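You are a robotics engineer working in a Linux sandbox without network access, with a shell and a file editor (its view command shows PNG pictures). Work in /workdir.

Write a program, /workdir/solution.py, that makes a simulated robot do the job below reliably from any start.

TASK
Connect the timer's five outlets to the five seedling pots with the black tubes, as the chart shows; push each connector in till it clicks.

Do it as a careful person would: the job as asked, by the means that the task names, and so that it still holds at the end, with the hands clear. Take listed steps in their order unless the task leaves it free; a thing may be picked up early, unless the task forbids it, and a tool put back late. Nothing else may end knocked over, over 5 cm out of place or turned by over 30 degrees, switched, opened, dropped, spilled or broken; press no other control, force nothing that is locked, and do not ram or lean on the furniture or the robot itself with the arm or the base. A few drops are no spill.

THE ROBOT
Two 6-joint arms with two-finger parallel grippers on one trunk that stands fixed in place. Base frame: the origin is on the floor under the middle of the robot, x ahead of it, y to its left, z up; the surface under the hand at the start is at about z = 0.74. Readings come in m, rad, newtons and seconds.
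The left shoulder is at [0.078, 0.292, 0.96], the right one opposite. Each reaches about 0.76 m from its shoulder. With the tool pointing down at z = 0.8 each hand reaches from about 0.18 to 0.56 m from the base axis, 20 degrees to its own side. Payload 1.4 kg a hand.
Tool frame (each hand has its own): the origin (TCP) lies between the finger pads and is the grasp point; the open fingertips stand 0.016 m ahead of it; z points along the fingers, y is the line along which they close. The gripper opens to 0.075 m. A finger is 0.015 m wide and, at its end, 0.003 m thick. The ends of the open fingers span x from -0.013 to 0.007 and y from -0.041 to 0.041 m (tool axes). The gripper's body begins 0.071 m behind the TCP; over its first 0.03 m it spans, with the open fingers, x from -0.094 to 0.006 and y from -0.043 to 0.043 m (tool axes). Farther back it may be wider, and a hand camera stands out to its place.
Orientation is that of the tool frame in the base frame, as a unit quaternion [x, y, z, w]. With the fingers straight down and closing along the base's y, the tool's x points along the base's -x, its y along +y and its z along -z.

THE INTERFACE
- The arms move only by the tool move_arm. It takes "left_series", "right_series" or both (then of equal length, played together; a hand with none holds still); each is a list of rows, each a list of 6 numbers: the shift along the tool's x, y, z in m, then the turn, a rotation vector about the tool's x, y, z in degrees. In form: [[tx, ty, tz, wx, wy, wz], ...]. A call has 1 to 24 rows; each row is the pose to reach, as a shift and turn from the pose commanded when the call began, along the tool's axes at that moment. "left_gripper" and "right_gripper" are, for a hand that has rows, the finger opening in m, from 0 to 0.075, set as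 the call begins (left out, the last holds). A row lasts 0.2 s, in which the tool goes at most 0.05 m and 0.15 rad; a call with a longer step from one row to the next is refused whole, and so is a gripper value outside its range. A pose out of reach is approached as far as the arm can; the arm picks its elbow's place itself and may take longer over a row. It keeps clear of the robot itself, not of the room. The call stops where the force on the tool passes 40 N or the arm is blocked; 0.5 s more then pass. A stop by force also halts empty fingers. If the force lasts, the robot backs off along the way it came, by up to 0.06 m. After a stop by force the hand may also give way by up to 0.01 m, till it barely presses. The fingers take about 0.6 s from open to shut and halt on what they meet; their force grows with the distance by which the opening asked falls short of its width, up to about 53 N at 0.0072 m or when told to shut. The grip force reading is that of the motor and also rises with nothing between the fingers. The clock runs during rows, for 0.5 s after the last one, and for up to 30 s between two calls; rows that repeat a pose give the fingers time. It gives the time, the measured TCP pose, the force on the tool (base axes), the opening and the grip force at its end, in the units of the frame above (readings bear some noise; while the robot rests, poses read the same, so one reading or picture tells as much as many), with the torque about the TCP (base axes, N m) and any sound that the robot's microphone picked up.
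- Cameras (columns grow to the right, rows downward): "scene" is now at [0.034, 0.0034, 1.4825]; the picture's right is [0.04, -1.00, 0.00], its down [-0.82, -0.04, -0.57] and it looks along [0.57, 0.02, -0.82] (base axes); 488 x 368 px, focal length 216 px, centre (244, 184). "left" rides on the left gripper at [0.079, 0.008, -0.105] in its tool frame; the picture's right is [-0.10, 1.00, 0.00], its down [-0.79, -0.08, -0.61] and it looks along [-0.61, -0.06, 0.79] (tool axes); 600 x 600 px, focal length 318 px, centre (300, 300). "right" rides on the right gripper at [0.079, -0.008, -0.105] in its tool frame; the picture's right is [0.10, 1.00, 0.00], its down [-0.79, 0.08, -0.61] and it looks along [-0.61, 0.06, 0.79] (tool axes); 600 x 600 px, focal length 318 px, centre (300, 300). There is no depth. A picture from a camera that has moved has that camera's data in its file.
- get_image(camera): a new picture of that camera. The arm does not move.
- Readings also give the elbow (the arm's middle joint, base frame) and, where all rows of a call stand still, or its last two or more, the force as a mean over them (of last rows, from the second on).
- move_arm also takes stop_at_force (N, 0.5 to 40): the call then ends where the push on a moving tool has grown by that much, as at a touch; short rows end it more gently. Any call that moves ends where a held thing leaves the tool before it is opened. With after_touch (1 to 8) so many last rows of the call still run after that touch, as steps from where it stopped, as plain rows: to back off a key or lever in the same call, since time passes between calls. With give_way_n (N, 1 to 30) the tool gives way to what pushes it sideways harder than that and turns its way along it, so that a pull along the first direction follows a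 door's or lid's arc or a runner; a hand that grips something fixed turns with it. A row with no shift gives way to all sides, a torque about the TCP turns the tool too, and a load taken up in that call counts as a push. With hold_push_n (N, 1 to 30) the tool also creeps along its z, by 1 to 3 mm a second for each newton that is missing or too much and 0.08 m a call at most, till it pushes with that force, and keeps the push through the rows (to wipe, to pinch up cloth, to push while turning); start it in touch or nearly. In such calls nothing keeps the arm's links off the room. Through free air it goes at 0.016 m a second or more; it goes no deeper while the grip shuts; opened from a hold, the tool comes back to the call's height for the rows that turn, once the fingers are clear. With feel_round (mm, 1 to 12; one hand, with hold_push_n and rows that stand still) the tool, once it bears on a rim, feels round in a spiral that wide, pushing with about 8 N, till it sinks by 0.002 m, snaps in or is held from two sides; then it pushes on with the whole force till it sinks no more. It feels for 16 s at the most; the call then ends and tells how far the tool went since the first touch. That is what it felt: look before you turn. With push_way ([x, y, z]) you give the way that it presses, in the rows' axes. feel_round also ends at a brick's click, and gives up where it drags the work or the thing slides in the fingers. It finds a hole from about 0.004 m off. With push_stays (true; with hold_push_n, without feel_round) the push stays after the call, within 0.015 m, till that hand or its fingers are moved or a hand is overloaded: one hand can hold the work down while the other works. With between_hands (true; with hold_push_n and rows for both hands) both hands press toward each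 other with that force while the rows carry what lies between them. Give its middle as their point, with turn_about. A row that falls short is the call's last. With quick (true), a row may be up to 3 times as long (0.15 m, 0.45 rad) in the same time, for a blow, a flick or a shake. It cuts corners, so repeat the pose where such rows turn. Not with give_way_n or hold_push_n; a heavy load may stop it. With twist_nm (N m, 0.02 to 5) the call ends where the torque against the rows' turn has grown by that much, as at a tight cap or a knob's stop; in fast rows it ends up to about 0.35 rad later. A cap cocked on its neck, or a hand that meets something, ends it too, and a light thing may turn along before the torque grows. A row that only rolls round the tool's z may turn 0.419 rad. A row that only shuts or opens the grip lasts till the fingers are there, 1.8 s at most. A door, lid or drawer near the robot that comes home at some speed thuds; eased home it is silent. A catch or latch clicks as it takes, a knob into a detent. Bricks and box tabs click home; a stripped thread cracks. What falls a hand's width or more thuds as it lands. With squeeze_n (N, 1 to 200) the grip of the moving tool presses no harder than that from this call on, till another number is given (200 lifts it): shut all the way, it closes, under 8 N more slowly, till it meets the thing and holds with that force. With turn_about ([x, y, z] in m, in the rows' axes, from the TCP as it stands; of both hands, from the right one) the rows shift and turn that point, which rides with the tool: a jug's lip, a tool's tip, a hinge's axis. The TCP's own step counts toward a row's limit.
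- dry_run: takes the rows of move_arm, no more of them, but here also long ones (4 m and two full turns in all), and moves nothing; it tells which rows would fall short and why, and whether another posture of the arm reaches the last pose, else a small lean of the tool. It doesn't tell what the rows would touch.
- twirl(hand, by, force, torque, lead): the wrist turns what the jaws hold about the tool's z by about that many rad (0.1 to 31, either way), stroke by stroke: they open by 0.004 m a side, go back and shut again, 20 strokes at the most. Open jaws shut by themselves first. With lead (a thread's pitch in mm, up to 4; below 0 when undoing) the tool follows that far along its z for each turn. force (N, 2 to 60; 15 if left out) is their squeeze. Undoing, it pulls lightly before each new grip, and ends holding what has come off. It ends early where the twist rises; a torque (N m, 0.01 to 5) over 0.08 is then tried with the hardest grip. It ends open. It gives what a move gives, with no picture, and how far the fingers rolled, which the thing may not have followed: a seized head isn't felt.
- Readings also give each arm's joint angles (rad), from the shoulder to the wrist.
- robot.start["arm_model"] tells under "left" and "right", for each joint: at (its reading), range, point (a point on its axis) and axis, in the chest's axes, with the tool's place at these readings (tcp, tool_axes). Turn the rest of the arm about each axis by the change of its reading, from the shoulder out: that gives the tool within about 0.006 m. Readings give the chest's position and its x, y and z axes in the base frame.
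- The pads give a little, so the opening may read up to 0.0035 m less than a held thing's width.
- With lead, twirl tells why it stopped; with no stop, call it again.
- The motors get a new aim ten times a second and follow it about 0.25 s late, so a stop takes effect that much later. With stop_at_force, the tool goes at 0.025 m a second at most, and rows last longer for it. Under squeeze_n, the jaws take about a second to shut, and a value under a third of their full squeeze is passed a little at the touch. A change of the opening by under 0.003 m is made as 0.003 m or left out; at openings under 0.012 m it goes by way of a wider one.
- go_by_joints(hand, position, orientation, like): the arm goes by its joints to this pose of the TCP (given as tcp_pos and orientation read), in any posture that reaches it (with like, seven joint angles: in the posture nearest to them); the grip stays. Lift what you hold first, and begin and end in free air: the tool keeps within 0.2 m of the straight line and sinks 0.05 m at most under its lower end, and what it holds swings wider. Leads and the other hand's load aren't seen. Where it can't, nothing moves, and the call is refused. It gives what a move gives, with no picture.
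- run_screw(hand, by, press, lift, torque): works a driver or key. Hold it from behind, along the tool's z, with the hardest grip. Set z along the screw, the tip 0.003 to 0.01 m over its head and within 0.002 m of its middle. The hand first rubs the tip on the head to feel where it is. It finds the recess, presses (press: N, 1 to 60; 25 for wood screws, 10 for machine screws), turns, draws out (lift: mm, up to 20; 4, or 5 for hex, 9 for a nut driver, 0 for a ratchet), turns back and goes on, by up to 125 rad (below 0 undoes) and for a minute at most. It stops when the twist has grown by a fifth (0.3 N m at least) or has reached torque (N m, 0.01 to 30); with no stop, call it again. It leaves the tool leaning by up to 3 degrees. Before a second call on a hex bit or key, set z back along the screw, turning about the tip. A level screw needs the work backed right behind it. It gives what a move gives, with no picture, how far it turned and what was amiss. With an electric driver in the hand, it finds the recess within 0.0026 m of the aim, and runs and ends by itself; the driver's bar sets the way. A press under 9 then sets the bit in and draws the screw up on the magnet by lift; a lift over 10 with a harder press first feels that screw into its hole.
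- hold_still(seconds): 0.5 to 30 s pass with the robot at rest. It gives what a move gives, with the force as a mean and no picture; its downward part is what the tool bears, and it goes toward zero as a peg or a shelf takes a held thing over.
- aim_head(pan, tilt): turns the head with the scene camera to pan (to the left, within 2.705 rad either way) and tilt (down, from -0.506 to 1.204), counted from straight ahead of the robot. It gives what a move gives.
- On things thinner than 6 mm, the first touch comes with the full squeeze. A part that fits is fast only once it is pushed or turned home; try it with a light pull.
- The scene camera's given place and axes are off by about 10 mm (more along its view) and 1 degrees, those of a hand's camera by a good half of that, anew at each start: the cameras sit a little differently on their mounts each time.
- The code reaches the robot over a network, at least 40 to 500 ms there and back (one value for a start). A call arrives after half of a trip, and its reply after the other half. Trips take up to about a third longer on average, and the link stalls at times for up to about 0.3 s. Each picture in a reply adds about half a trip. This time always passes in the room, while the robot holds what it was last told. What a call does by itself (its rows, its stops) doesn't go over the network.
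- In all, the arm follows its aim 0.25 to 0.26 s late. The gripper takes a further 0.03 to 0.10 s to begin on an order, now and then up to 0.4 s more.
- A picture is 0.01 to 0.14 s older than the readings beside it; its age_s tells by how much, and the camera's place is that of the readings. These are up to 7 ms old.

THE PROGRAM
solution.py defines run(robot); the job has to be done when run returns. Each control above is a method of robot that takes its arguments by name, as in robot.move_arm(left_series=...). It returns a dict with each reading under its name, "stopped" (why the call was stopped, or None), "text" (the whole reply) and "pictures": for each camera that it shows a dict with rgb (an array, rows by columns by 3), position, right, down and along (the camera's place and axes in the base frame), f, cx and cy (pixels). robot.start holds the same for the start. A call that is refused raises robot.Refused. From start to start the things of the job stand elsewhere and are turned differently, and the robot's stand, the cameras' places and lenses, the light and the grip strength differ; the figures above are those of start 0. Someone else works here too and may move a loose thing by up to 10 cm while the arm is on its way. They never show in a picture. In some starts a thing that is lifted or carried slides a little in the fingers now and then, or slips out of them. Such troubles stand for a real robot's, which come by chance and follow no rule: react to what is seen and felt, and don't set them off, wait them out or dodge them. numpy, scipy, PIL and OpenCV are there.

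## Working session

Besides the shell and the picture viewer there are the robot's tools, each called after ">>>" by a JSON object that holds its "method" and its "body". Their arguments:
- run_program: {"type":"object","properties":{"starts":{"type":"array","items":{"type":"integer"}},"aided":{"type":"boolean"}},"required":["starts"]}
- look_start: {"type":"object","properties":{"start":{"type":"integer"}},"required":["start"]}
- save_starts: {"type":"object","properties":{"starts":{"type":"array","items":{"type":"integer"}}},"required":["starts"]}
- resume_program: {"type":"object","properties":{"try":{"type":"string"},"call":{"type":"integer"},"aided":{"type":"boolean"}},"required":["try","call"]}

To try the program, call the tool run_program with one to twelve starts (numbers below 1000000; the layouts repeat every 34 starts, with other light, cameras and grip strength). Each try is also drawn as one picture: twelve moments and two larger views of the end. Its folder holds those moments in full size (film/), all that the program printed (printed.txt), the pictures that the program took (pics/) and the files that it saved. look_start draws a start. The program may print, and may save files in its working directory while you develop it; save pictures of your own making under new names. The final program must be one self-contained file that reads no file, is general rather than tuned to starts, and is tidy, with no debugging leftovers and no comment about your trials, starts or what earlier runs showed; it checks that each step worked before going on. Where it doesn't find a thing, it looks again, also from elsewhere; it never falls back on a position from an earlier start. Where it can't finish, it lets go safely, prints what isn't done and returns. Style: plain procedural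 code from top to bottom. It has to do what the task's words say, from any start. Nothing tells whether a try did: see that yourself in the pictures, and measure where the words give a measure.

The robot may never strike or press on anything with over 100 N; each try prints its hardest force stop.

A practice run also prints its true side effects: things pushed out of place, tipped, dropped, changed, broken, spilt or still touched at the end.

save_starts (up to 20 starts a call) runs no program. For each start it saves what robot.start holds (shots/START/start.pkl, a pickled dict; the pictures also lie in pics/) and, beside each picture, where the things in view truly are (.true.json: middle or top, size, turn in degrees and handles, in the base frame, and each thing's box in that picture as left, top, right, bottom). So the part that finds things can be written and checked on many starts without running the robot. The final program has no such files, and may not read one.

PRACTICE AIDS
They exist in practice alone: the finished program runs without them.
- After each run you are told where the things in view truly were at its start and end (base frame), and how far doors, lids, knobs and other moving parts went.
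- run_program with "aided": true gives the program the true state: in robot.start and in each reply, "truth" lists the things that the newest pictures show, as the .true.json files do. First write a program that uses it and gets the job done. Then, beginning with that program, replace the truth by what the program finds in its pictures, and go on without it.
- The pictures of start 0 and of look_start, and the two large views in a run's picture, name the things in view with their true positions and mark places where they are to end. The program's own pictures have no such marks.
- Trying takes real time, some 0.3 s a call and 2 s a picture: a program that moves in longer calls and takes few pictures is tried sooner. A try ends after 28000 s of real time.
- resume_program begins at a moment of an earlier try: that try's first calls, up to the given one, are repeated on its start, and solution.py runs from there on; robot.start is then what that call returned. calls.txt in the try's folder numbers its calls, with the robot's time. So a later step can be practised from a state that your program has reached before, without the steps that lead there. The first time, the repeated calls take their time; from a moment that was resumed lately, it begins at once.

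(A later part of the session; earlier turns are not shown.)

>>> {"method": "run_program", "body": {"starts": [0,34], "aided": true}}

```text
start 0: the program ran to its end; ended at 99 s after 97 calls; force stops 0; side effects: none; picture: runs/005_start0/film.png
truly, at the start (base frame, m): drip tube middle [0.294, 0.009, 0.743]; tube connector middle [0.294, 0.263, 0.746], turned 0.0 degrees; tube connector middle [0.295, -0.245, 0.746], turned -180.0 degrees; drip tube middle [0.336, 0.051, 0.743]; tube connector middle [0.34, 0.305, 0.746], turned -1.0 degrees; tube connector middle [0.332, -0.203, 0.746], turned 179.0 degrees; drip tube middle [0.381, 0.158, 0.744]; tube connector middle [0.384, 0.411, 0.746], turned 2.0 degrees; tube connector middle [0.379, -0.095, 0.746], turned -177.0 degrees; drip tube middle [0.391, 0.062, 0.743]; tube connector middle [0.355, 0.313, 0.746], turned 10.0 degrees; tube connector middle [0.408, -0.191, 0.746], turned -177.0 degrees; drip tube middle [0.462, 0.083, 0.743]; tube connector middle [0.445, 0.336, 0.746], turned 4.0 degrees; tube connector middle [0.48, -0.171, 0.746], turned -176.0 degrees
truly, at the end (base frame, m): drip tube middle [0.294, 0.009, 0.743]; tube connector middle [0.294, 0.263, 0.746], turned 0.0 degrees; tube connector middle [0.295, -0.245, 0.746], turned -180.0 degrees; drip tube middle [0.336, 0.051, 0.743]; tube connector middle [0.34, 0.305, 0.746], turned -1.0 degrees; tube connector middle [0.332, -0.203, 0.746], turned 179.0 degrees; drip tube middle [0.381, 0.158, 0.744]; tube connector middle [0.384, 0.411, 0.746], turned 2.0 degrees; tube connector middle [0.379, -0.095, 0.746], turned -177.0 degrees; drip tube middle [0.391, 0.062, 0.743]; tube connector middle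 [0.355, 0.313, 0.746], turned 10.0 degrees; tube connector middle [0.408, -0.191, 0.746], turned -177.0 degrees; drip tube middle [0.462, 0.083, 0.743]; tube connector middle [0.445, 0.336, 0.746], turned 4.0 degrees; tube connector middle [0.48, -0.171, 0.746], turned -176.0 degrees; brown sampler box lid flap middle [0.445, 0.613, 0.741], turned to 0.0 degrees (shut 90.0, open 0.0)
truly, parts that move: brown sampler box lid flap turns from 90 (shut) to 0 (open) degrees: 0 at the start, 0 to 0 on the way, 0 at the end; brown sampler box right lid wing turns from 90 (shut) to 0 (open) degrees: 0 at the start, 0 to 0 on the way, 0 at the end
err [-3.2 -0.3  3.6] [ 0.9 -0.3  0.3] F [-4.6, -2.4, -1.6] open 0.075 None []
right t 59.2 cmd [0.42 0.01 0.92] err [1.5 0.6 4.2] [ 1.  -0.3  0.3] F [-5.9, -5.3, -2.6] open 0.075 None []
right t 60.6 cmd [0.42 0.1  0.92] err [  7.1 -60.5   3.2] [ 1.9 -1.2  0.3] F [-3.2, -3.8, -0.9] open 0.075 None []
right t 62.4 cmd [0.42 0.1  0.85] err [ -0.2 -65.7  -5. ] [-0.2  1.   0.4] F [2.0, 3.0, -0.4] open 0.014 None []
right t 64.2 cmd [0.42 0.01 0.85] err [ -2.4 -63.8  -4.1] [-0.8  0.3 -0.5] F [2.4, 3.3, -1.5] open 0.014 None []
right t 66.0 cmd [ 0.42 -0.08  0.85] err [ -2.3 -66.2  -4.1] [-0.7  0.5 -0.5] F [2.2, 2.1, -0.2] open 0.014 None []
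right t 67.8 cmd [ 0.42 -0.17  0.85] err [ -0.1 -64.7  -5.1] [-0.5  0.6 -0.6] F [2.9, 0.2, 0.0] open 0.014 None []
right t 69.5 cmd [ 0.42 -0.26  0.85] err [ -2.7 -65.4  -3.3] [-0.2  0.7 -0.5] F [2.1, 0.5, -0.5] open 0.014 None []
right t 71.6 cmd [ 0.47 -0.26  0.83] err [ -6.9 -66.7  -0.4] [-0.4  0.3 -0.2] F [-2.4, -0.2, 0.2] open 0.075 None []
right t 73.4 cmd [ 0.47 -0.17  0.83] err [ -2.8 -63.1   2.3] [ 0.3 -0.6  0.6] F [-3.3, -0.5, 0.7] open 0.075 None []
right t 75.2 cmd [ 0.47 -0.08  0.83] err [ -1.9 -63.2   5.2] [ 0.4 -0.7  0.5] F [-1.5, -0.9, -0.3] open 0.075 None []
right t 77.0 cmd [0.47 0.01 0.83] err [ -2.8 -64.1   7.2] [ 0.7 -0.5  0.6] F [-2.3, -1.8, -0.2] open 0.075 None []
right t 78.8 cmd [0.47 0.1  0.83] err [ -4.2 -65.6   6.4] [ 0.7 -0.4  0.5] F [-3.8, -4.7, -0.7] open 0.075 None []
right t 80.9 cmd [0.45 0.1  0.87] err [ -3.7 -66.3 -10.6] [-0.8  0.1 -0.3] F [2.1, 2.2, -0.9] open 0.075 None []
right t 82.7 cmd [0.45 0.01 0.87] err [ -1.5 -66.   -8.9] [-0.8  0.4 -0.3] F [3.9, 3.1, -0.3] open 0.075 None []
right t 84.4 cmd [ 0.45 -0.08  0.87] err [  0.  -66.8  -5.5] [-0.6  0.5 -0.4] F [2.8, 1.5, -0.3] open 0.075 None []
right t 86.2 cmd [ 0.45 -0.17  0.87] err [  0.5 -63.8  -6.1] [-0.4  0.6 -0.3] F [1.4, 1.7, 0.4] open 0.075 None []
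right t 88.0 cmd [ 0.45 -0.26  0.87] err [ -1.7 -64.4  -4.5] [-0.2  0.2 -0.3] F [-0.5, -0.7, -1.5] open 0.075 None []
right t 91.2 cmd [ 0.4  -0.15  0.9 ] err [ -2.4 -66.1   0.6] [ 0.7 -0.7  0.4] F [-3.3, -0.3, -0.2] open 0.075 None []
right t 93.4 cmd [ 0.35 -0.15  0.86] err [  2.  -61.9   2.6] [ 1.  -1.2  0.1] F [0.4, -0.9, 0.6] open 0.075 None []
right t 95.2 cmd [ 0.42 -0.2   0.86] err [ -5.2 -67.8   0.1] [ 0.6 -0.2 -0.1] F [-4.6, -1.3, 0.4] open 0.075 None []
right t 98.8 cmd [ 0.25 -0.45  1.  ] err [ -1.9 -66.9   0.6] [-0.7 -0.  -0.3] F [-1.0, 2.1, -1.6] open 0.075 None []

start 34: the program ran to its end; ended at 107 s after 97 calls; force stops 0; side effects: none; picture: runs/005_start34/film.png
truly, at the start (base frame, m): drip tube middle [0.295, 0.009, 0.743]; tube connector middle [0.294, 0.263, 0.746], turned 0.0 degrees; tube connector middle [0.295, -0.245, 0.746], turned -180.0 degrees; drip tube middle [0.336, 0.051, 0.743]; tube connector middle [0.34, 0.305, 0.746], turned -1.0 degrees; tube connector middle [0.332, -0.203, 0.746], turned 179.0 degrees; drip tube middle [0.381, 0.158, 0.744]; tube connector middle [0.384, 0.411, 0.746], turned 2.0 degrees; tube connector middle [0.379, -0.096, 0.746], turned -177.0 degrees; drip tube middle [0.391, 0.062, 0.743]; tube connector middle [0.355, 0.313, 0.746], turned 10.0 degrees; tube connector middle [0.408, -0.191, 0.746], turned -177.0 degrees; drip tube middle [0.462, 0.082, 0.743]; tube connector middle [0.445, 0.336, 0.746], turned 4.0 degrees; tube connector middle [0.479, -0.171, 0.746], turned -176.0 degrees
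truly, at the end (base frame, m): drip tube middle [0.295, 0.009, 0.743]; tube connector middle [0.294, 0.263, 0.746], turned 0.0 degrees; tube connector middle [0.295, -0.245, 0.746], turned -180.0 degrees; drip tube middle [0.336, 0.051, 0.743]; tube connector middle [0.34, 0.305, 0.746], turned -1.0 degrees; tube connector middle [0.332, -0.203, 0.746], turned 179.0 degrees; drip tube middle [0.381, 0.158, 0.744]; tube connector middle [0.384, 0.411, 0.746], turned 2.0 degrees; tube connector middle [0.379, -0.096, 0.746], turned -177.0 degrees; drip tube middle [0.391, 0.062, 0.743]; tube connector middle [0.355, 0.313, 0.746], turned 10.0 degrees; tube connector middle [0.408, -0.191, 0.746], turned -177.0 degrees; drip tube middle [0.462, 0.082, 0.743]; tube connector middle [0.445, 0.336, 0.746], turned 4.0 degrees; tube connector middle [0.479, -0.171, 0.746], turned -176.0 degrees; brown sampler box lid flap middle [0.445, 0.613, 0.741], turned to 0.0 degrees (shut 90.0, open 0.0)
truly, parts that move: brown sampler box lid flap turns from 90 (shut) to 0 (open) degrees: 0 at the start, 0 to 0 on the way, 0 at the end
0.8 -0.3  0.5] F [-3.1, -3.1, -1.2] open 0.0751 None []
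right t 63.5 cmd [0.42 0.01 0.92] err [-0.9  0.6  3.3] [ 0.9 -0.3  0.5] F [-5.3, -4.3, -1.8] open 0.0751 None []
right t 65.3 cmd [0.42 0.1  0.92] err [  0.  -58.4   1. ] [ 1.2 -0.6  0.6] F [-3.6, -2.6, -1.1] open 0.0751 None []
right t 67.2 cmd [0.42 0.1  0.85] err [ -1.7 -61.9  -7.9] [-0.3  0.9  0.3] F [3.1, 3.9, -0.8] open 0.0139 None []
right t 69.2 cmd [0.42 0.01 0.85] err [ -0.9 -61.6  -7.1] [-0.8  0.2 -0.5] F [2.6, 3.1, -1.1] open 0.0139 None []
right t 71.2 cmd [ 0.42 -0.08  0.85] err [ -2.7 -61.9  -6.2] [-0.7  0.3 -0.5] F [2.5, 1.3, 0.1] open 0.0139 None []
right t 73.2 cmd [ 0.42 -0.17  0.85] err [ -1.1 -62.   -5.7] [-0.5  0.5 -0.5] F [3.4, 1.2, -1.2] open 0.0139 None []
right t 75.2 cmd [ 0.42 -0.26  0.85] err [ -2.8 -61.4  -5.4] [-0.2  0.6 -0.5] F [-0.2, -0.5, -0.4] open 0.0139 None []
right t 77.4 cmd [ 0.47 -0.26  0.83] err [ -5.1 -61.8  -0.8] [-0.2  0.4 -0.2] F [-3.1, 0.1, 0.1] open 0.0745 None []
right t 79.4 cmd [ 0.47 -0.17  0.83] err [ -6.3 -60.   -0.5] [ 0.3 -0.2  0.6] F [-2.5, -1.4, -0.3] open 0.0745 None []
right t 81.4 cmd [ 0.47 -0.08  0.83] err [ -3.6 -58.8   2. ] [ 0.6 -0.5  0.7] F [-3.5, -2.4, 1.6] open 0.0745 None []
right t 83.4 cmd [0.47 0.01 0.83] err [ -2.1 -59.    3.6] [ 0.7 -0.4  0.7] F [-3.4, -2.6, -0.1] open 0.0745 None []
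right t 85.3 cmd [0.47 0.1  0.83] err [ -1.5 -60.7   2.7] [ 0.9 -0.2  0.6] F [-3.6, -5.1, -0.4] open 0.0745 None []
right t 87.5 cmd [0.45 0.1  0.87] err [ -3.7 -61.6 -12. ] [-0.7  0.3 -0.4] F [0.6, 0.8, -0.5] open 0.0745 None []
right t 89.4 cmd [0.45 0.01 0.87] err [ -3.  -61.1  -7.7] [-1.   0.4 -0.3] F [2.6, 2.1, 0.7] open 0.0745 None []
right t 91.3 cmd [ 0.45 -0.08  0.87] err [ -0.8 -60.4  -7.9] [-0.7  0.5 -0.5] F [3.3, 0.6, 0.0] open 0.0745 None []
right t 93.3 cmd [ 0.45 -0.17  0.87] err [ -1.4 -61.2  -5.4] [-0.6  0.5 -0.4] F [3.5, 0.8, -0.1] open 0.0745 None []
right t 95.2 cmd [ 0.45 -0.26  0.87] err [ -0.5 -61.7  -5.3] [-0.5 -0.2 -0.4] F [0.5, 0.3, 0.0] open 0.0745 None []
right t 98.5 cmd [ 0.4  -0.15  0.9 ] err [ -1.2 -60.4   0. ] [ 0.7 -0.7  0.4] F [-0.8, -0.5, -0.1] open 0.0745 None []
right t 100.9 cmd [ 0.35 -0.15  0.86] err [  1.3 -58.9   1.7] [ 0.9 -0.8  0.2] F [0.2, -0.7, 0.7] open 0.0745 None []
right t 102.8 cmd [ 0.42 -0.2   0.86] err [ -5.  -59.   -1.6] [0.4 0.  0.1] F [-4.5, -0.8, -0.2] open 0.0745 None []
right t 106.6 cmd [ 0.25 -0.45  1.  ] err [ -1.1 -61.7  -2.7] [-0.6  0.1 -0.1] F [-1.9, 2.1, -1.5] open 0.0745 None []
```

```bash
cd /workdir; cat > dev/sfm.py <<'EOF'
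import numpy as np, cv2, pickle, sys
from scipy.spatial.transform import Rotation as Rot
from scipy.optimize import least_squares
from scipy.sparse import lil_matrix
V=[]
for s in (0,34):
    o=pickle.load(open(f'/workdir/runs/005_start{s}/out.pkl','rb'))
    V+=[(s,)+x for x in o if x[0]!='scene']
print(len(V))
sift=cv2.SIFT_create(contrastThreshold=0.02)
F=[]
for s,cam,p,r,t in V:
    g=cv2.cvtColor(p['rgb'],cv2.COLOR_RGB2GRAY)
    m=np.full((600,600),255,np.uint8); m[430:,100:500]=0
    dark=(cv2.GaussianBlur(g,(0,0),2)<60).astype(np.uint8); dark[:265]=0
    n,lab=cv2.connectedComponents(cv2.morphologyEx(dark,cv2.MORPH_OPEN,np.ones((7,7),np.uint8)))
    k=lab[530,300]
    if k: m[cv2.dilate((lab==k).astype(np.uint8),np.ones((15,15),np.uint8))>0]=0
    kp,d=sift.detectAndCompute(g,m)
    d=np.sqrt(d/d.sum(1,keepdims=True))
    F.append((np.array([k.pt for k in kp]),d.astype(np.float32)))
def pose(p): return np.c_[p['right'],p['down'],p['along']],p['position']
par={}
def find(a):
    while par.setdefault(a,a)!=a: par[a]=par[par[a]]; a=par[a]
    return a
bf=cv2.BFMatcher()
K=np.array([[317.9,0,300],[0,317.9,300],[0,0,1]])
for i in range(len(V)):
    for j in range(i):
        Ri,ci=pose(V[i][2]);Rj,cj=pose(V[j][2])
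        if np.linalg.norm(ci-cj)>0.2 or Ri[:,2]@Rj[:,2]<0.8: continue
        mm=[a for a,b in bf.knnMatch(F[i][1],F[j][1],k=2) if a.distance<0.7*b.distance]
        if len(mm)<20: continue
        a=np.array([F[i][0][m.queryIdx] for m in mm]);b=np.array([F[j][0][m.trainIdx] for m in mm])
        E,inl=cv2.findEssentialMat(a,b,K,cv2.RANSAC,0.999,0.8)
        if inl is None or inl.sum()<18: continue
        for m,k in zip(mm,inl.ravel()):
            if k: par[find((i,m.queryIdx))]=find((j,m.trainIdx))
T={}
for a in list(par): T.setdefault(find(a),[]).append(a)
tracks=[[(i,F[i][0][k]) for i,k in t] for t in T.values() if len(t)>=4 and len(set(i for i,k in t))==len(t)]
print(len(tracks))
pickle.dump((tracks),open('/workdir/tmp/tracks.pkl','wb'))
EOF
time python3 dev/sfm.py; python3 -c "
import pickle
from PIL import Image
o=pickle.load(open('runs/005_start34/out.pkl','rb'))
W=Image.new('RGB',(1800,1200))
for i,k in enumerate([3,8,13,24,31,38]): W.paste(Image.fromarray(o[k][1]['rgb'][::-1,::-1]),((i%3)*600,(i//3)*600))
W.save('tmp/a.png')
"
```

```text
92
1299
real	1m3.824s
user	1m11.019s
sys	0m1.296s
```

View /workdir/tmp/a.png

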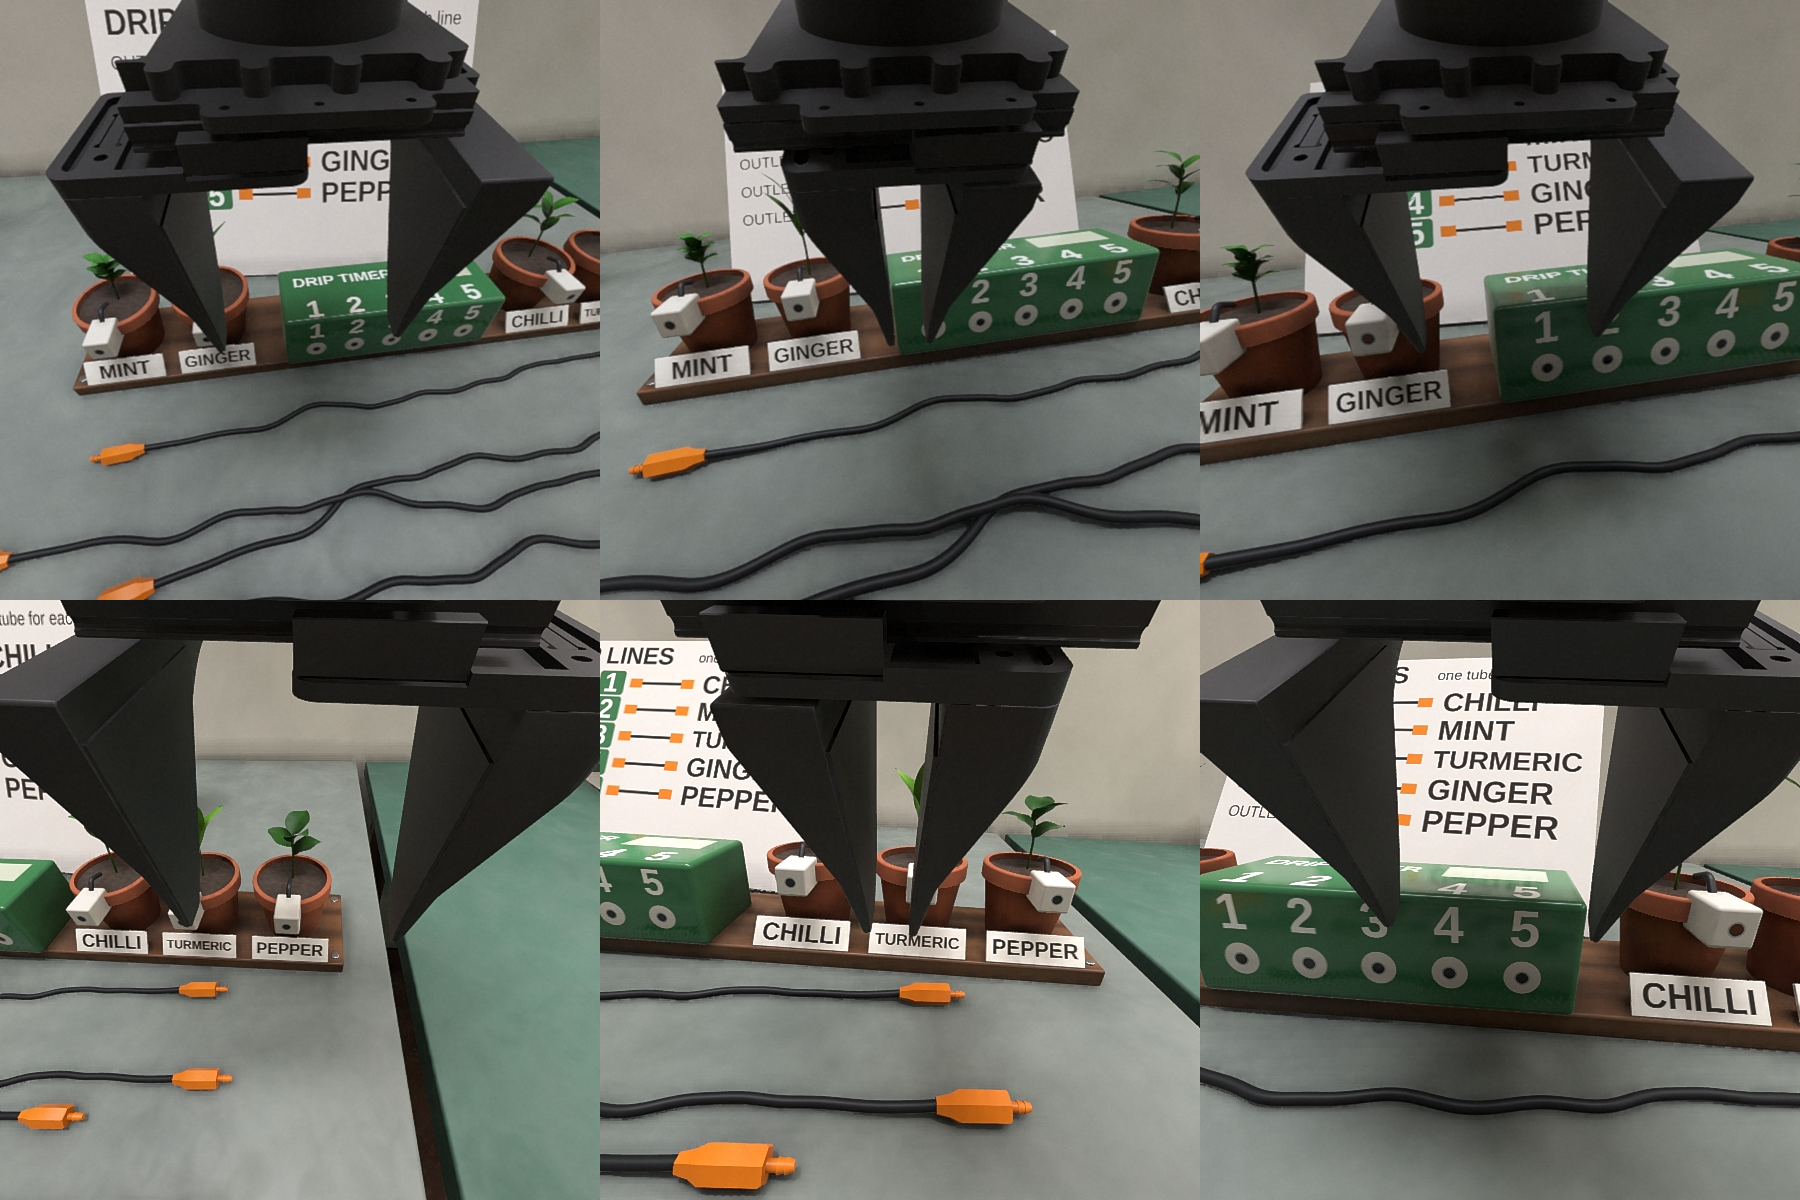

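```bash
cd /workdir; python3 -c "
import pickle,numpy as np
from scipy.spatial.transform import Rotation as Rot
np.set_printoptions(precision=3,suppress=True,linewidth=200)
for s in range(36):
    d=pickle.load(open(f'shots/{s}/start.pkl','rb'))
    o=[]
    for a in ('left','right'):
        R=Rot.from_quat(d[a+'_orientation']).as_matrix(); p=d['pictures'][a]
        o+=[R.T@(p['position']-d[a+'_tcp_pos']),R.T@p['along'],p['f']]
    print(s,*o,p['rgb'].shape[:2],d['pictures']['scene']['rgb'].shape[:2])
"
```

```text
0 [ 0.079  0.008 -0.105] [-0.61  -0.058  0.79 ] 317.9 [ 0.079 -0.008 -0.106] [-0.611  0.059  0.79 ] 317.9 (600, 600) (368, 488)
1 [ 0.079  0.007 -0.105] [-0.61  -0.058  0.79 ] 317.9 [ 0.079 -0.008 -0.105] [-0.61   0.061  0.79 ] 317.9 (600, 600) (368, 488)
2 [ 0.079  0.008 -0.105] [-0.609 -0.059  0.791] 317.9 [ 0.079 -0.008 -0.106] [-0.61   0.059  0.79 ] 317.9 (600, 600) (368, 488)
3 [ 0.079  0.008 -0.105] [-0.609 -0.059  0.791] 317.9 [ 0.078 -0.008 -0.106] [-0.609  0.061  0.791] 317.9 (600, 600) (368, 488)
4 [ 0.079  0.008 -0.105] [-0.609 -0.06   0.791] 317.9 [ 0.079 -0.008 -0.106] [-0.609  0.058  0.791] 317.9 (600, 600) (368, 488)
5 [ 0.079  0.007 -0.105] [-0.608 -0.06   0.791] 317.9 [ 0.08  -0.008 -0.106] [-0.609  0.059  0.791] 317.9 (600, 600) (368, 488)
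6 [ 0.079  0.008 -0.105] [-0.61  -0.059  0.79 ] 317.9 [ 0.079 -0.008 -0.105] [-0.611  0.06   0.789] 317.9 (600, 600) (368, 488)
7 [ 0.079  0.007 -0.105] [-0.608 -0.058  0.792] 317.9 [ 0.08  -0.007 -0.106] [-0.608  0.06   0.791] 317.9 (600, 600) (368, 488)
8 [ 0.079  0.008 -0.105] [-0.609 -0.059  0.791] 317.9 [ 0.079 -0.009 -0.106] [-0.609  0.062  0.791] 317.9 (600, 600) (368, 488)
9 [ 0.079  0.007 -0.105] [-0.61  -0.058  0.79 ] 317.9 [ 0.079 -0.008 -0.106] [-0.61  0.06  0.79] 317.9 (600, 600) (368, 488)
10 [ 0.079  0.008 -0.105] [-0.607 -0.057  0.793] 317.9 [ 0.079 -0.008 -0.106] [-0.609  0.061  0.791] 317.9 (600, 600) (368, 488)
11 [ 0.08   0.008 -0.105] [-0.61  -0.061  0.79 ] 317.9 [ 0.08  -0.007 -0.105] [-0.61   0.058  0.79 ] 317.9 (600, 600) (368, 488)
12 [ 0.079  0.008 -0.105] [-0.609 -0.061  0.791] 317.9 [ 0.079 -0.008 -0.106] [-0.609  0.059  0.791] 317.9 (600, 600) (368, 488)
13 [ 0.079  0.008 -0.105] [-0.609 -0.061  0.791] 317.9 [ 0.079 -0.007 -0.106] [-0.61   0.059  0.79 ] 317.9 (600, 600) (368, 488)
14 [ 0.079  0.007 -0.105] [-0.611 -0.057  0.79 ] 317.9 [ 0.08  -0.008 -0.106] [-0.609  0.061  0.79 ] 317.9 (600, 600) (368, 488)
15 [ 0.08   0.008 -0.105] [-0.61  -0.058  0.791] 317.9 [ 0.079 -0.007 -0.105] [-0.61   0.059  0.79 ] 317.9 (600, 600) (368, 488)
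16 [ 0.079  0.008 -0.105] [-0.608 -0.058  0.792] 317.9 [ 0.079 -0.008 -0.106] [-0.608  0.059  0.792] 317.9 (600, 600) (368, 488)
17 [ 0.079  0.007 -0.105] [-0.609 -0.062  0.79 ] 317.9 [ 0.079 -0.008 -0.106] [-0.608  0.059  0.792] 317.9 (600, 600) (368, 488)
18 [ 0.08   0.008 -0.105] [-0.609 -0.06   0.791] 317.9 [ 0.079 -0.008 -0.105] [-0.61  0.06  0.79] 317.9 (600, 600) (368, 488)
19 [ 0.079  0.007 -0.105] [-0.609 -0.06   0.791] 317.9 [ 0.079 -0.008 -0.106] [-0.609  0.06   0.791] 317.9 (600, 600) (368, 488)
20 [ 0.079  0.008 -0.105] [-0.608 -0.059  0.791] 317.9 [ 0.079 -0.008 -0.106] [-0.61   0.059  0.79 ] 317.9 (600, 600) (368, 488)
21 [ 0.079  0.007 -0.105] [-0.609 -0.061  0.791] 317.9 [ 0.079 -0.008 -0.105] [-0.609  0.058  0.791] 317.9 (600, 600) (368, 488)
22 [ 0.079  0.008 -0.105] [-0.611 -0.059  0.79 ] 317.9 [ 0.078 -0.008 -0.103] [-0.609  0.06   0.791] 317.9 (600, 600) (368, 488)
23 [ 0.079  0.008 -0.105] [-0.608 -0.059  0.791] 317.9 [ 0.079 -0.008 -0.106] [-0.609  0.059  0.791] 317.9 (600, 600) (368, 488)
24 [ 0.079  0.008 -0.105] [-0.608 -0.059  0.792] 317.9 [ 0.079 -0.008 -0.106] [-0.609  0.059  0.791] 317.9 (600, 600) (368, 488)
25 [ 0.079  0.008 -0.105] [-0.608 -0.059  0.792] 317.9 [ 0.079 -0.008 -0.105] [-0.61   0.058  0.79 ] 317.9 (600, 600) (368, 488)
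26 [ 0.079  0.008 -0.105] [-0.608 -0.059  0.792] 317.9 [ 0.079 -0.008 -0.106] [-0.61   0.058  0.79 ] 317.9 (600, 600) (368, 488)
27 [ 0.079  0.008 -0.105] [-0.61  -0.059  0.79 ] 317.9 [ 0.08  -0.009 -0.105] [-0.61   0.061  0.79 ] 317.9 (600, 600) (368, 488)
28 [ 0.078  0.007 -0.103] [-0.61  -0.063  0.79 ] 317.9 [ 0.08  -0.007 -0.106] [-0.611  0.058  0.79 ] 317.9 (600, 600) (368, 488)
29 [ 0.079  0.008 -0.105] [-0.61 -0.06  0.79] 317.9 [ 0.079 -0.009 -0.105] [-0.609  0.062  0.791] 317.9 (600, 600) (368, 488)
30 [ 0.079  0.008 -0.105] [-0.608 -0.06   0.792] 317.9 [ 0.079 -0.008 -0.106] [-0.609  0.06   0.791] 317.9 (600, 600) (368, 488)
31 [ 0.079  0.008 -0.105] [-0.608 -0.061  0.791] 317.9 [ 0.079 -0.008 -0.106] [-0.608  0.058  0.791] 317.9 (600, 600) (368, 488)
32 [ 0.079  0.008 -0.105] [-0.608 -0.059  0.792] 317.9 [ 0.079 -0.008 -0.106] [-0.61  0.06  0.79] 317.9 (600, 600) (368, 488)
33 [ 0.079  0.008 -0.105] [-0.61  -0.059  0.79 ] 317.9 [ 0.079 -0.008 -0.105] [-0.61   0.061  0.79 ] 317.9 (600, 600) (368, 488)
34 [ 0.079  0.008 -0.105] [-0.611 -0.059  0.789] 317.9 [ 0.079 -0.008 -0.105] [-0.611  0.06   0.789] 317.9 (600, 600) (368, 488)
35 [ 0.079  0.007 -0.104] [-0.609 -0.061  0.791] 317.9 [ 0.08  -0.008 -0.106] [-0.608  0.059  0.792] 317.9 (600, 600) (368, 488)
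```

```bash
cd /workdir; python3 -c "
import pickle,numpy as np
from PIL import Image
W=Image.new('RGB',(12*160,6*160))
for s in range(36):
    for j,a in enumerate(('left','right')):
        W.paste(Image.open(f'shots/{s}/pics/000_{a}.png').rotate(180).resize((160,160),Image.LANCZOS),((s%12)*160,(s//12*2+j)*160))
W.save('tmp/a.png')
from scipy.spatial.transform import Rotation as Rot
np.set_printoptions(precision=3,suppress=True,linewidth=200)
o=pickle.load(open('runs/005_start34/out.pkl','rb'))
for k in (3,8,23,24,31,38):
    a,p,d,t=o[k]
    R=Rot.from_quat(d[a+'_orientation']).as_matrix()
    print(k,a,R.T@(p['position']-d[a+'_tcp_pos']),R.T@p['along'],p['f'],p['cx'],p['cy'],p['rgb'].shape)
"
```

```text
3 left [ 0.079  0.008 -0.105] [-0.61  -0.063  0.79 ] 317.9 300.0 300.0 (600, 600, 3)
8 left [ 0.079  0.008 -0.104] [-0.611 -0.059  0.79 ] 317.9 300.0 300.0 (600, 600, 3)
23 left [ 0.08   0.007 -0.105] [-0.609 -0.062  0.791] 317.9 300.0 300.0 (600, 600, 3)
24 right [ 0.079 -0.008 -0.105] [-0.611  0.059  0.789] 317.9 300.0 300.0 (600, 600, 3)
31 right [ 0.079 -0.008 -0.105] [-0.61   0.058  0.791] 317.9 300.0 300.0 (600, 600, 3)
38 right [ 0.079 -0.008 -0.105] [-0.611  0.059  0.789] 317.9 300.0 300.0 (600, 600, 3)
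```

View /workdir/tmp/a.png

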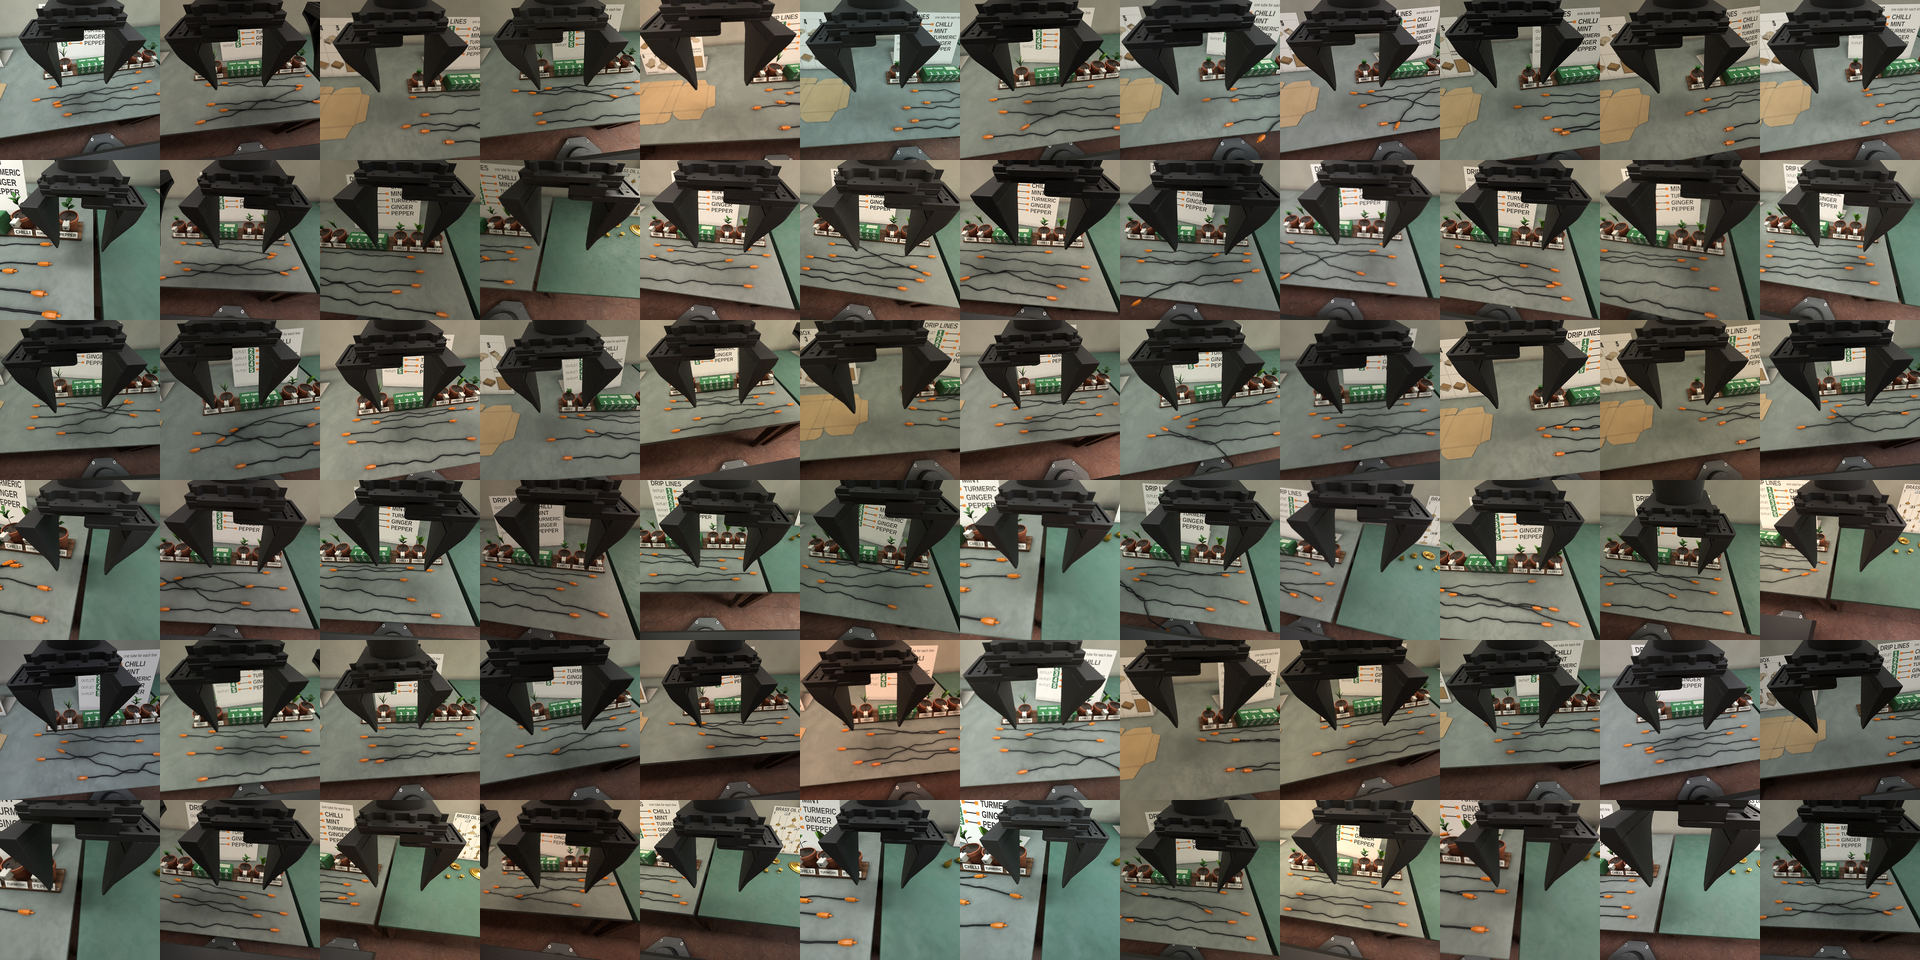

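```bash
cd /workdir; cat > dev/ba.py <<'EOF'
import numpy as np, cv2, pickle, sys, itertools
from scipy.spatial.transform import Rotation as Rot
import scipy.sparse as sp, scipy.sparse.linalg as spl
np.set_printoptions(precision=4,suppress=True,linewidth=200)
V=[]
for s in (0,34):
    o=pickle.load(open(f'/workdir/runs/005_start{s}/out.pkl','rb'))
    V+=[(s,)+x for x in o if x[0]!='scene']
tracks=pickle.load(open('/workdir/tmp/tracks.pkl','rb'))
f=317.9
def pose(p): return Rot.from_matrix(np.c_[p['right'],p['down'],p['along']]).as_matrix(),np.array(p['position'])
Rs=np.array([pose(v[2])[0] for v in V]); Cs=np.array([pose(v[2])[1] for v in V]); R0=Rs.copy(); C0=Cs.copy()
# connector blobs -> box centres as fixed observations
fix=[]
for i,v in enumerate(V):
    th=v[4]['things'] if isinstance(v[4],dict) else v[4]
    for t in th:
        if t['name']=='tube connector' and 'box' in t:
            b=t['box']
            if min(b)<=1 or max(b)>=599: continue
            Rz=Rot.from_euler('z',t['yaw'],degrees=True).as_matrix()
            P=np.array([Rz@np.array(c)+t['centre'] for c in itertools.product((-.007,.007),(-.021,.021),(-.006,.006))])
            fix.append((i,P,np.array(b,float)))
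def proj(R,C,P):
    q=(P-C)@R; return q[...,:2]/q[...,2:]*f+300
from scipy.optimize import least_squares
def boxres(i,R,C):
    r=[]
    for j,P,b in fix:
        if j==i:
            u=proj(R,C,P); r+=list(np.r_[u.min(0),u.max(0)]-b)
    return np.array(r)
for i in range(len(V)):
    def fun(x): return np.r_[boxres(i,Rot.from_rotvec(x[:3]).as_matrix()@R0[i],C0[i]+x[3:]),x[:3]/0.06,x[3:]/0.015]
    s=least_squares(fun,np.zeros(6)); Rs[i]=Rot.from_rotvec(s.x[:3]).as_matrix()@R0[i]; Cs[i]=C0[i]+s.x[3:]
    if i%8==0: print(i,len(s.fun)//4-1,np.abs(s.fun[:-6]).max() if len(s.fun)>6 else 0,np.degrees(s.x[:3]),s.x[3:])
def tri(t):
    A=np.zeros((3,3));b=np.zeros(3)
    for i,u in t:
        d=Rs[i]@np.r_[(u+0.5-300)/f,1]; d/=np.linalg.norm(d); M=np.eye(3)-np.outer(d,d); A+=M; b+=M@Cs[i]
    return np.linalg.solve(A+1e-9*np.eye(3),b)
X=np.array([tri(t) for t in tracks])
ok=(X[:,0]>0.2)&(X[:,0]<0.9)&(np.abs(X[:,2]-0.9)<0.25)
tracks=[t for t,k in zip(tracks,ok) if k]; X=X[ok]
ci=np.array([i for t in tracks for i,u in t]); pi=np.array([k for k,t in enumerate(tracks) for _ in t]); U=np.array([u for t in tracks for i,u in t])+0.5-0.25
n=len(V)
def skew(v):
    S=np.zeros(v.shape[:-1]+(3,3)); S[...,0,1]=-v[...,2];S[...,0,2]=v[...,1];S[...,1,0]=v[...,2];S[...,1,2]=-v[...,0];S[...,2,0]=-v[...,1];S[...,2,1]=v[...,0]; return S
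def jac(R,C,P):
    d=P-C; q=np.einsum('ni,nij->nj',d,R); u=q[:,:2]/q[:,2:]*f+300
    D=np.zeros((len(q),2,3)); D[:,0,0]=D[:,1,1]=f/q[:,2]; D[:,:,2]=-f*q[:,:2]/q[:,2:]**2
    JP=D@R.transpose(0,2,1); return u,np.concatenate([JP@skew(d),-JP],2),JP
for it in range(40):
    u,Jc,Jp=jac(Rs[ci],Cs[ci],X[pi]); r=u-U; e=np.linalg.norm(r,axis=1); sc=max(0.6,8*0.8**it); w=1/np.sqrt(1+(e/sc)**2)/0.4
    m=len(ci); rows=np.repeat(np.arange(2*m),9); cols=np.repeat(np.c_[ci[:,None]*6+np.arange(6),6*n+pi[:,None]*3+np.arange(3)],2,0).ravel()
    J=sp.csr_matrix(((np.concatenate([Jc,Jp],2)*w[:,None,None]).ravel(),(rows,cols)),shape=(2*m,6*n+3*len(X))); res=(r*w[:,None]).ravel()
    J2=sp.lil_matrix((4*len(fix)+6*n,J.shape[1])); r2=np.zeros(J2.shape[0])
    for k,(i,P,b) in enumerate(fix):
        uu,jc,_=jac(np.repeat(Rs[i][None],8,0),Cs[i],P)
        for a,(idx,ax) in enumerate(((uu[:,0].argmin(),0),(uu[:,1].argmin(),1),(uu[:,0].argmax(),0),(uu[:,1].argmax(),1))):
            J2[4*k+a,6*i:6*i+6]=jc[idx,ax]/1.5; r2[4*k+a]=(uu[idx,ax]-b[a])/1.5
    for i in range(n):
        k=4*len(fix)+6*i; W=np.r_[[1/.1]*3,[1/.03]*3]
        for a in range(6): J2[k+a,6*i+a]=W[a]
        r2[k:k+6]=np.r_[Rot.from_matrix(Rs[i]@R0[i].T).as_rotvec(),Cs[i]-C0[i]]*W
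    J=sp.vstack([J,J2.tocsr()]); res=np.r_[res,r2]; H=(J.T@J).tocsc()
    dx=-spl.spsolve(H+sp.diags(H.diagonal()*1e-6+1e-3),J.T@res)
    Rs=Rot.from_rotvec(dx[:6*n].reshape(n,6)[:,:3]).as_matrix()@Rs; Cs=Cs+dx[:6*n].reshape(n,6)[:,3:]; X=X+np.clip(dx[6*n:].reshape(-1,3),-.02,.02)
    if it%8==7: print(it,np.median(e),(e<1).mean(),np.sqrt(np.mean(r2[:4*len(fix)]**2))*1.5,r2[:4*len(fix)].reshape(-1,4).mean(0)*1.5)
cnt=np.bincount(ci[e<1],minlength=n)
pickle.dump((Rs,Cs,X,cnt),open('/workdir/tmp/ba.pkl','wb'))
np.set_printoptions(precision=1)
for i in list(range(0,46,2))+list(range(46,92,4)): print(V[i][0],V[i][1],cnt[i],Rot.from_matrix(Rs[i]@R0[i].T).as_rotvec(degrees=True),(Cs[i]-C0[i])*1000)
EOF
time python3 dev/ba.py
```

```text
0 0 0 [0. 0. 0.] [0. 0. 0.]
8 0 0 [0. 0. 0.] [0. 0. 0.]
16 0 0 [0. 0. 0.] [0. 0. 0.]
24 0 0 [0. 0. 0.] [0. 0. 0.]
32 0 0 [0. 0. 0.] [0. 0. 0.]
40 0 0 [0. 0. 0.] [0. 0. 0.]
48 0 0 [0. 0. 0.] [0. 0. 0.]
56 0 0 [0. 0. 0.] [0. 0. 0.]
64 0 0 [0. 0. 0.] [0. 0. 0.]
72 0 0 [0. 0. 0.] [0. 0. 0.]
80 0 0 [0. 0. 0.] [0. 0. 0.]
88 0 0 [0. 0. 0.] [0. 0. 0.]
7 0.361230631628376 0.7335597057159027 nan [nan nan nan nan]
15 0.24433604318424101 0.8056593095642332 nan [nan nan nan nan]
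23 0.23911928465156265 0.813129598189021 nan [nan nan nan nan]
31 0.23783367724908222 0.8150537634408602 nan [nan nan nan nan]
39 0.23793276220534895 0.8158460667798528 nan [nan nan nan nan]
0 left 89 [-2.1  1.2 -0.9] [-14.7  -1.9  -3.1]
0 left 92 [ 0.1  1.4 -0.9] [-11.5   6.1   0.6]
0 left 152 [ 1.8  1.  -0.8] [-7.5 13.7  0.7]
0 left 97 [ 2.1  1.3 -0.9] [-6.2  9.1 -1.9]
0 left 67 [-0.2  1.6 -1. ] [-9.9 -0.9 -4.2]
0 left 103 [-1.2  1.3 -0.7] [-10.9  -5.6  -5.5]
0 left 50 [ 1.   1.6 -0.7] [-8.1  4.8 -1.3]
0 left 127 [ 2.7  1.  -0.7] [-2.9 15.1 -0.9]
0 left 160 [ 1.6  0.9 -1. ] [-4.6  9.3 -0.2]
0 left 131 [-0.5  1.1 -1. ] [-7.7 -0.  -3.9]
0 left 41 [ 0.6  1.8 -0.6] [-14.6   1.3  -1.7]
0 left 48 [-0.3  0.6 -0.4] [-17.9  -8.9  -3. ]
0 right 69 [-0.2 -0.7 -0.3] [-5.5 -0.3  8.1]
0 right 115 [-1.1 -0.7 -0.3] [-6.  -5.4  3.1]
0 right 91 [-1.3 -0.6  0.1] [ -3.  -10.6   2.1]
0 right 129 [-0.5 -0.6  0.4] [-3.3 -3.7  7.4]
0 right 51 [ 0.8 -0.9  0.4] [-0.4  3.8  9.9]
0 right 75 [ 0.3 -0.7  0.5] [-3.  -0.9 11.1]
0 right 119 [-0.7 -0.5  0.4] [-3.8 -8.2  7. ]
0 right 64 [-1.3 -0.4  0.2] [-5.3 -8.7  4.1]
0 right 48 [-0.4 -0.5  0.3] [-4.5 -2.4  8.6]
0 right 18 [ 0.7 -1.4  0.1] [-3.6  5.5  8.9]
0 right 13 [ 0.2 -2.3  0.5] [-4.9 -1.8  9.3]
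34 left 83 [-2.2  1.1 -1.1] [-5.6 -3.8  0.6]
34 left 121 [ 1.6  0.9 -1. ] [ 1.7 11.5  4.7]
34 left 53 [-0.2  1.5 -1.2] [-2.8 -2.9  2.7]
34 left 51 [ 1.1  1.5 -1. ] [-1.5  3.2  5.9]
34 left 150 [ 1.6  0.9 -1.2] [1.5 4.3 5.6]
34 left 36 [ 0.7  1.8 -1. ] [-7.   5.8  3.7]
34 right 53 [-0.3 -0.8 -1.1] [ 11.5   0.8 -11.7]
34 right 64 [-1.1 -0.6 -0.6] [ 19.9 -11.4 -11.9]
34 right 22 [-1.6 -1.6 -1.7] [7.5 7.  7.8]
34 right 64 [-0.4 -0.6 -0.3] [20.2 -8.2 -4.3]
34 right 54 [-0.3 -0.5 -0.6] [15.1  6.2 -6.5]
34 right 12 [-1.1  0.1 -1.4] [ 15.5 -21.7  -3.8]
numpy/_core/fromnumeric.py:3860: RuntimeWarning: Mean of empty slice.
  return _methods._mean(a, axis=axis, dtype=dtype,
numpy/_core/_methods.py:144: RuntimeWarning: invalid value encountered in scalar divide
  ret = ret.dtype.type(ret / rcount)
/workdir/dev/ba.py:69: RuntimeWarning: Mean of empty slice.
  if it%8==7: print(it,np.median(e),(e<1).mean(),np.sqrt(np.mean(r2[:4*len(fix)]**2))*1.5,r2[:4*len(fix)].reshape(-1,4).mean(0)*1.5)
numpy/_core/_methods.py:136: RuntimeWarning: invalid value encountered in divide
  ret = um.true_divide(

real	0m36.566s
user	0m34.922s
sys	0m1.667s
```

```bash
cd /workdir; python3 -c "
import pickle
o=pickle.load(open('runs/005_start34/out.pkl','rb'))
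print(str(o[3][3])[:700]); print(str(o[3][2]['truth'])[:500])
"
```

```text
[{'name': 'drip tube', 'centre': [0.295, 0.009, 0.743], 'corners': [[0.295, -0.225, 0.746], [0.295, -0.225, 0.746], [0.294, 0.243, 0.746], [0.294, 0.243, 0.746]], 'top_z': 0.746}, {'name': 'tube connector', 'centre': [0.294, 0.263, 0.746], 'size': [0.014, 0.012, 0.042], 'yaw': 0.0, 'tilt': 90, 'foot_top_z': [0.74, 0.752]}, {'name': 'tube connector', 'centre': [0.295, -0.245, 0.746], 'size': [0.014, 0.012, 0.042], 'yaw': -180.0, 'tilt': 90, 'foot_top_z': [0.74, 0.752]}, {'name': 'drip tube', 'centre': [0.336, 0.051, 0.743], 'corners': [[0.332, -0.183, 0.746], [0.332, -0.183, 0.746], [0.34, 0.285, 0.746], [0.34, 0.285, 0.746]], 'top_z': 0.746}, {'name': 'tube connector', 'centre': [0.34, 0.305
[{'name': 'drip tube', 'centre': [0.295, 0.009, 0.743], 'corners': [[0.295, -0.225, 0.746], [0.295, -0.225, 0.746], [0.294, 0.243, 0.746], [0.294, 0.243, 0.746]], 'top_z': 0.746}, {'name': 'tube connector', 'centre': [0.294, 0.263, 0.746], 'size': [0.014, 0.012, 0.042], 'yaw': 0.0, 'tilt': 90, 'foot_top_z': [0.74, 0.752]}, {'name': 'tube connector', 'centre': [0.295, -0.245, 0.746], 'size': [0.014, 0.012, 0.042], 'yaw': -180.0, 'tilt': 90, 'foot_top_z': [0.74, 0.752]}, {'name': 'drip tube', 'cen
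```

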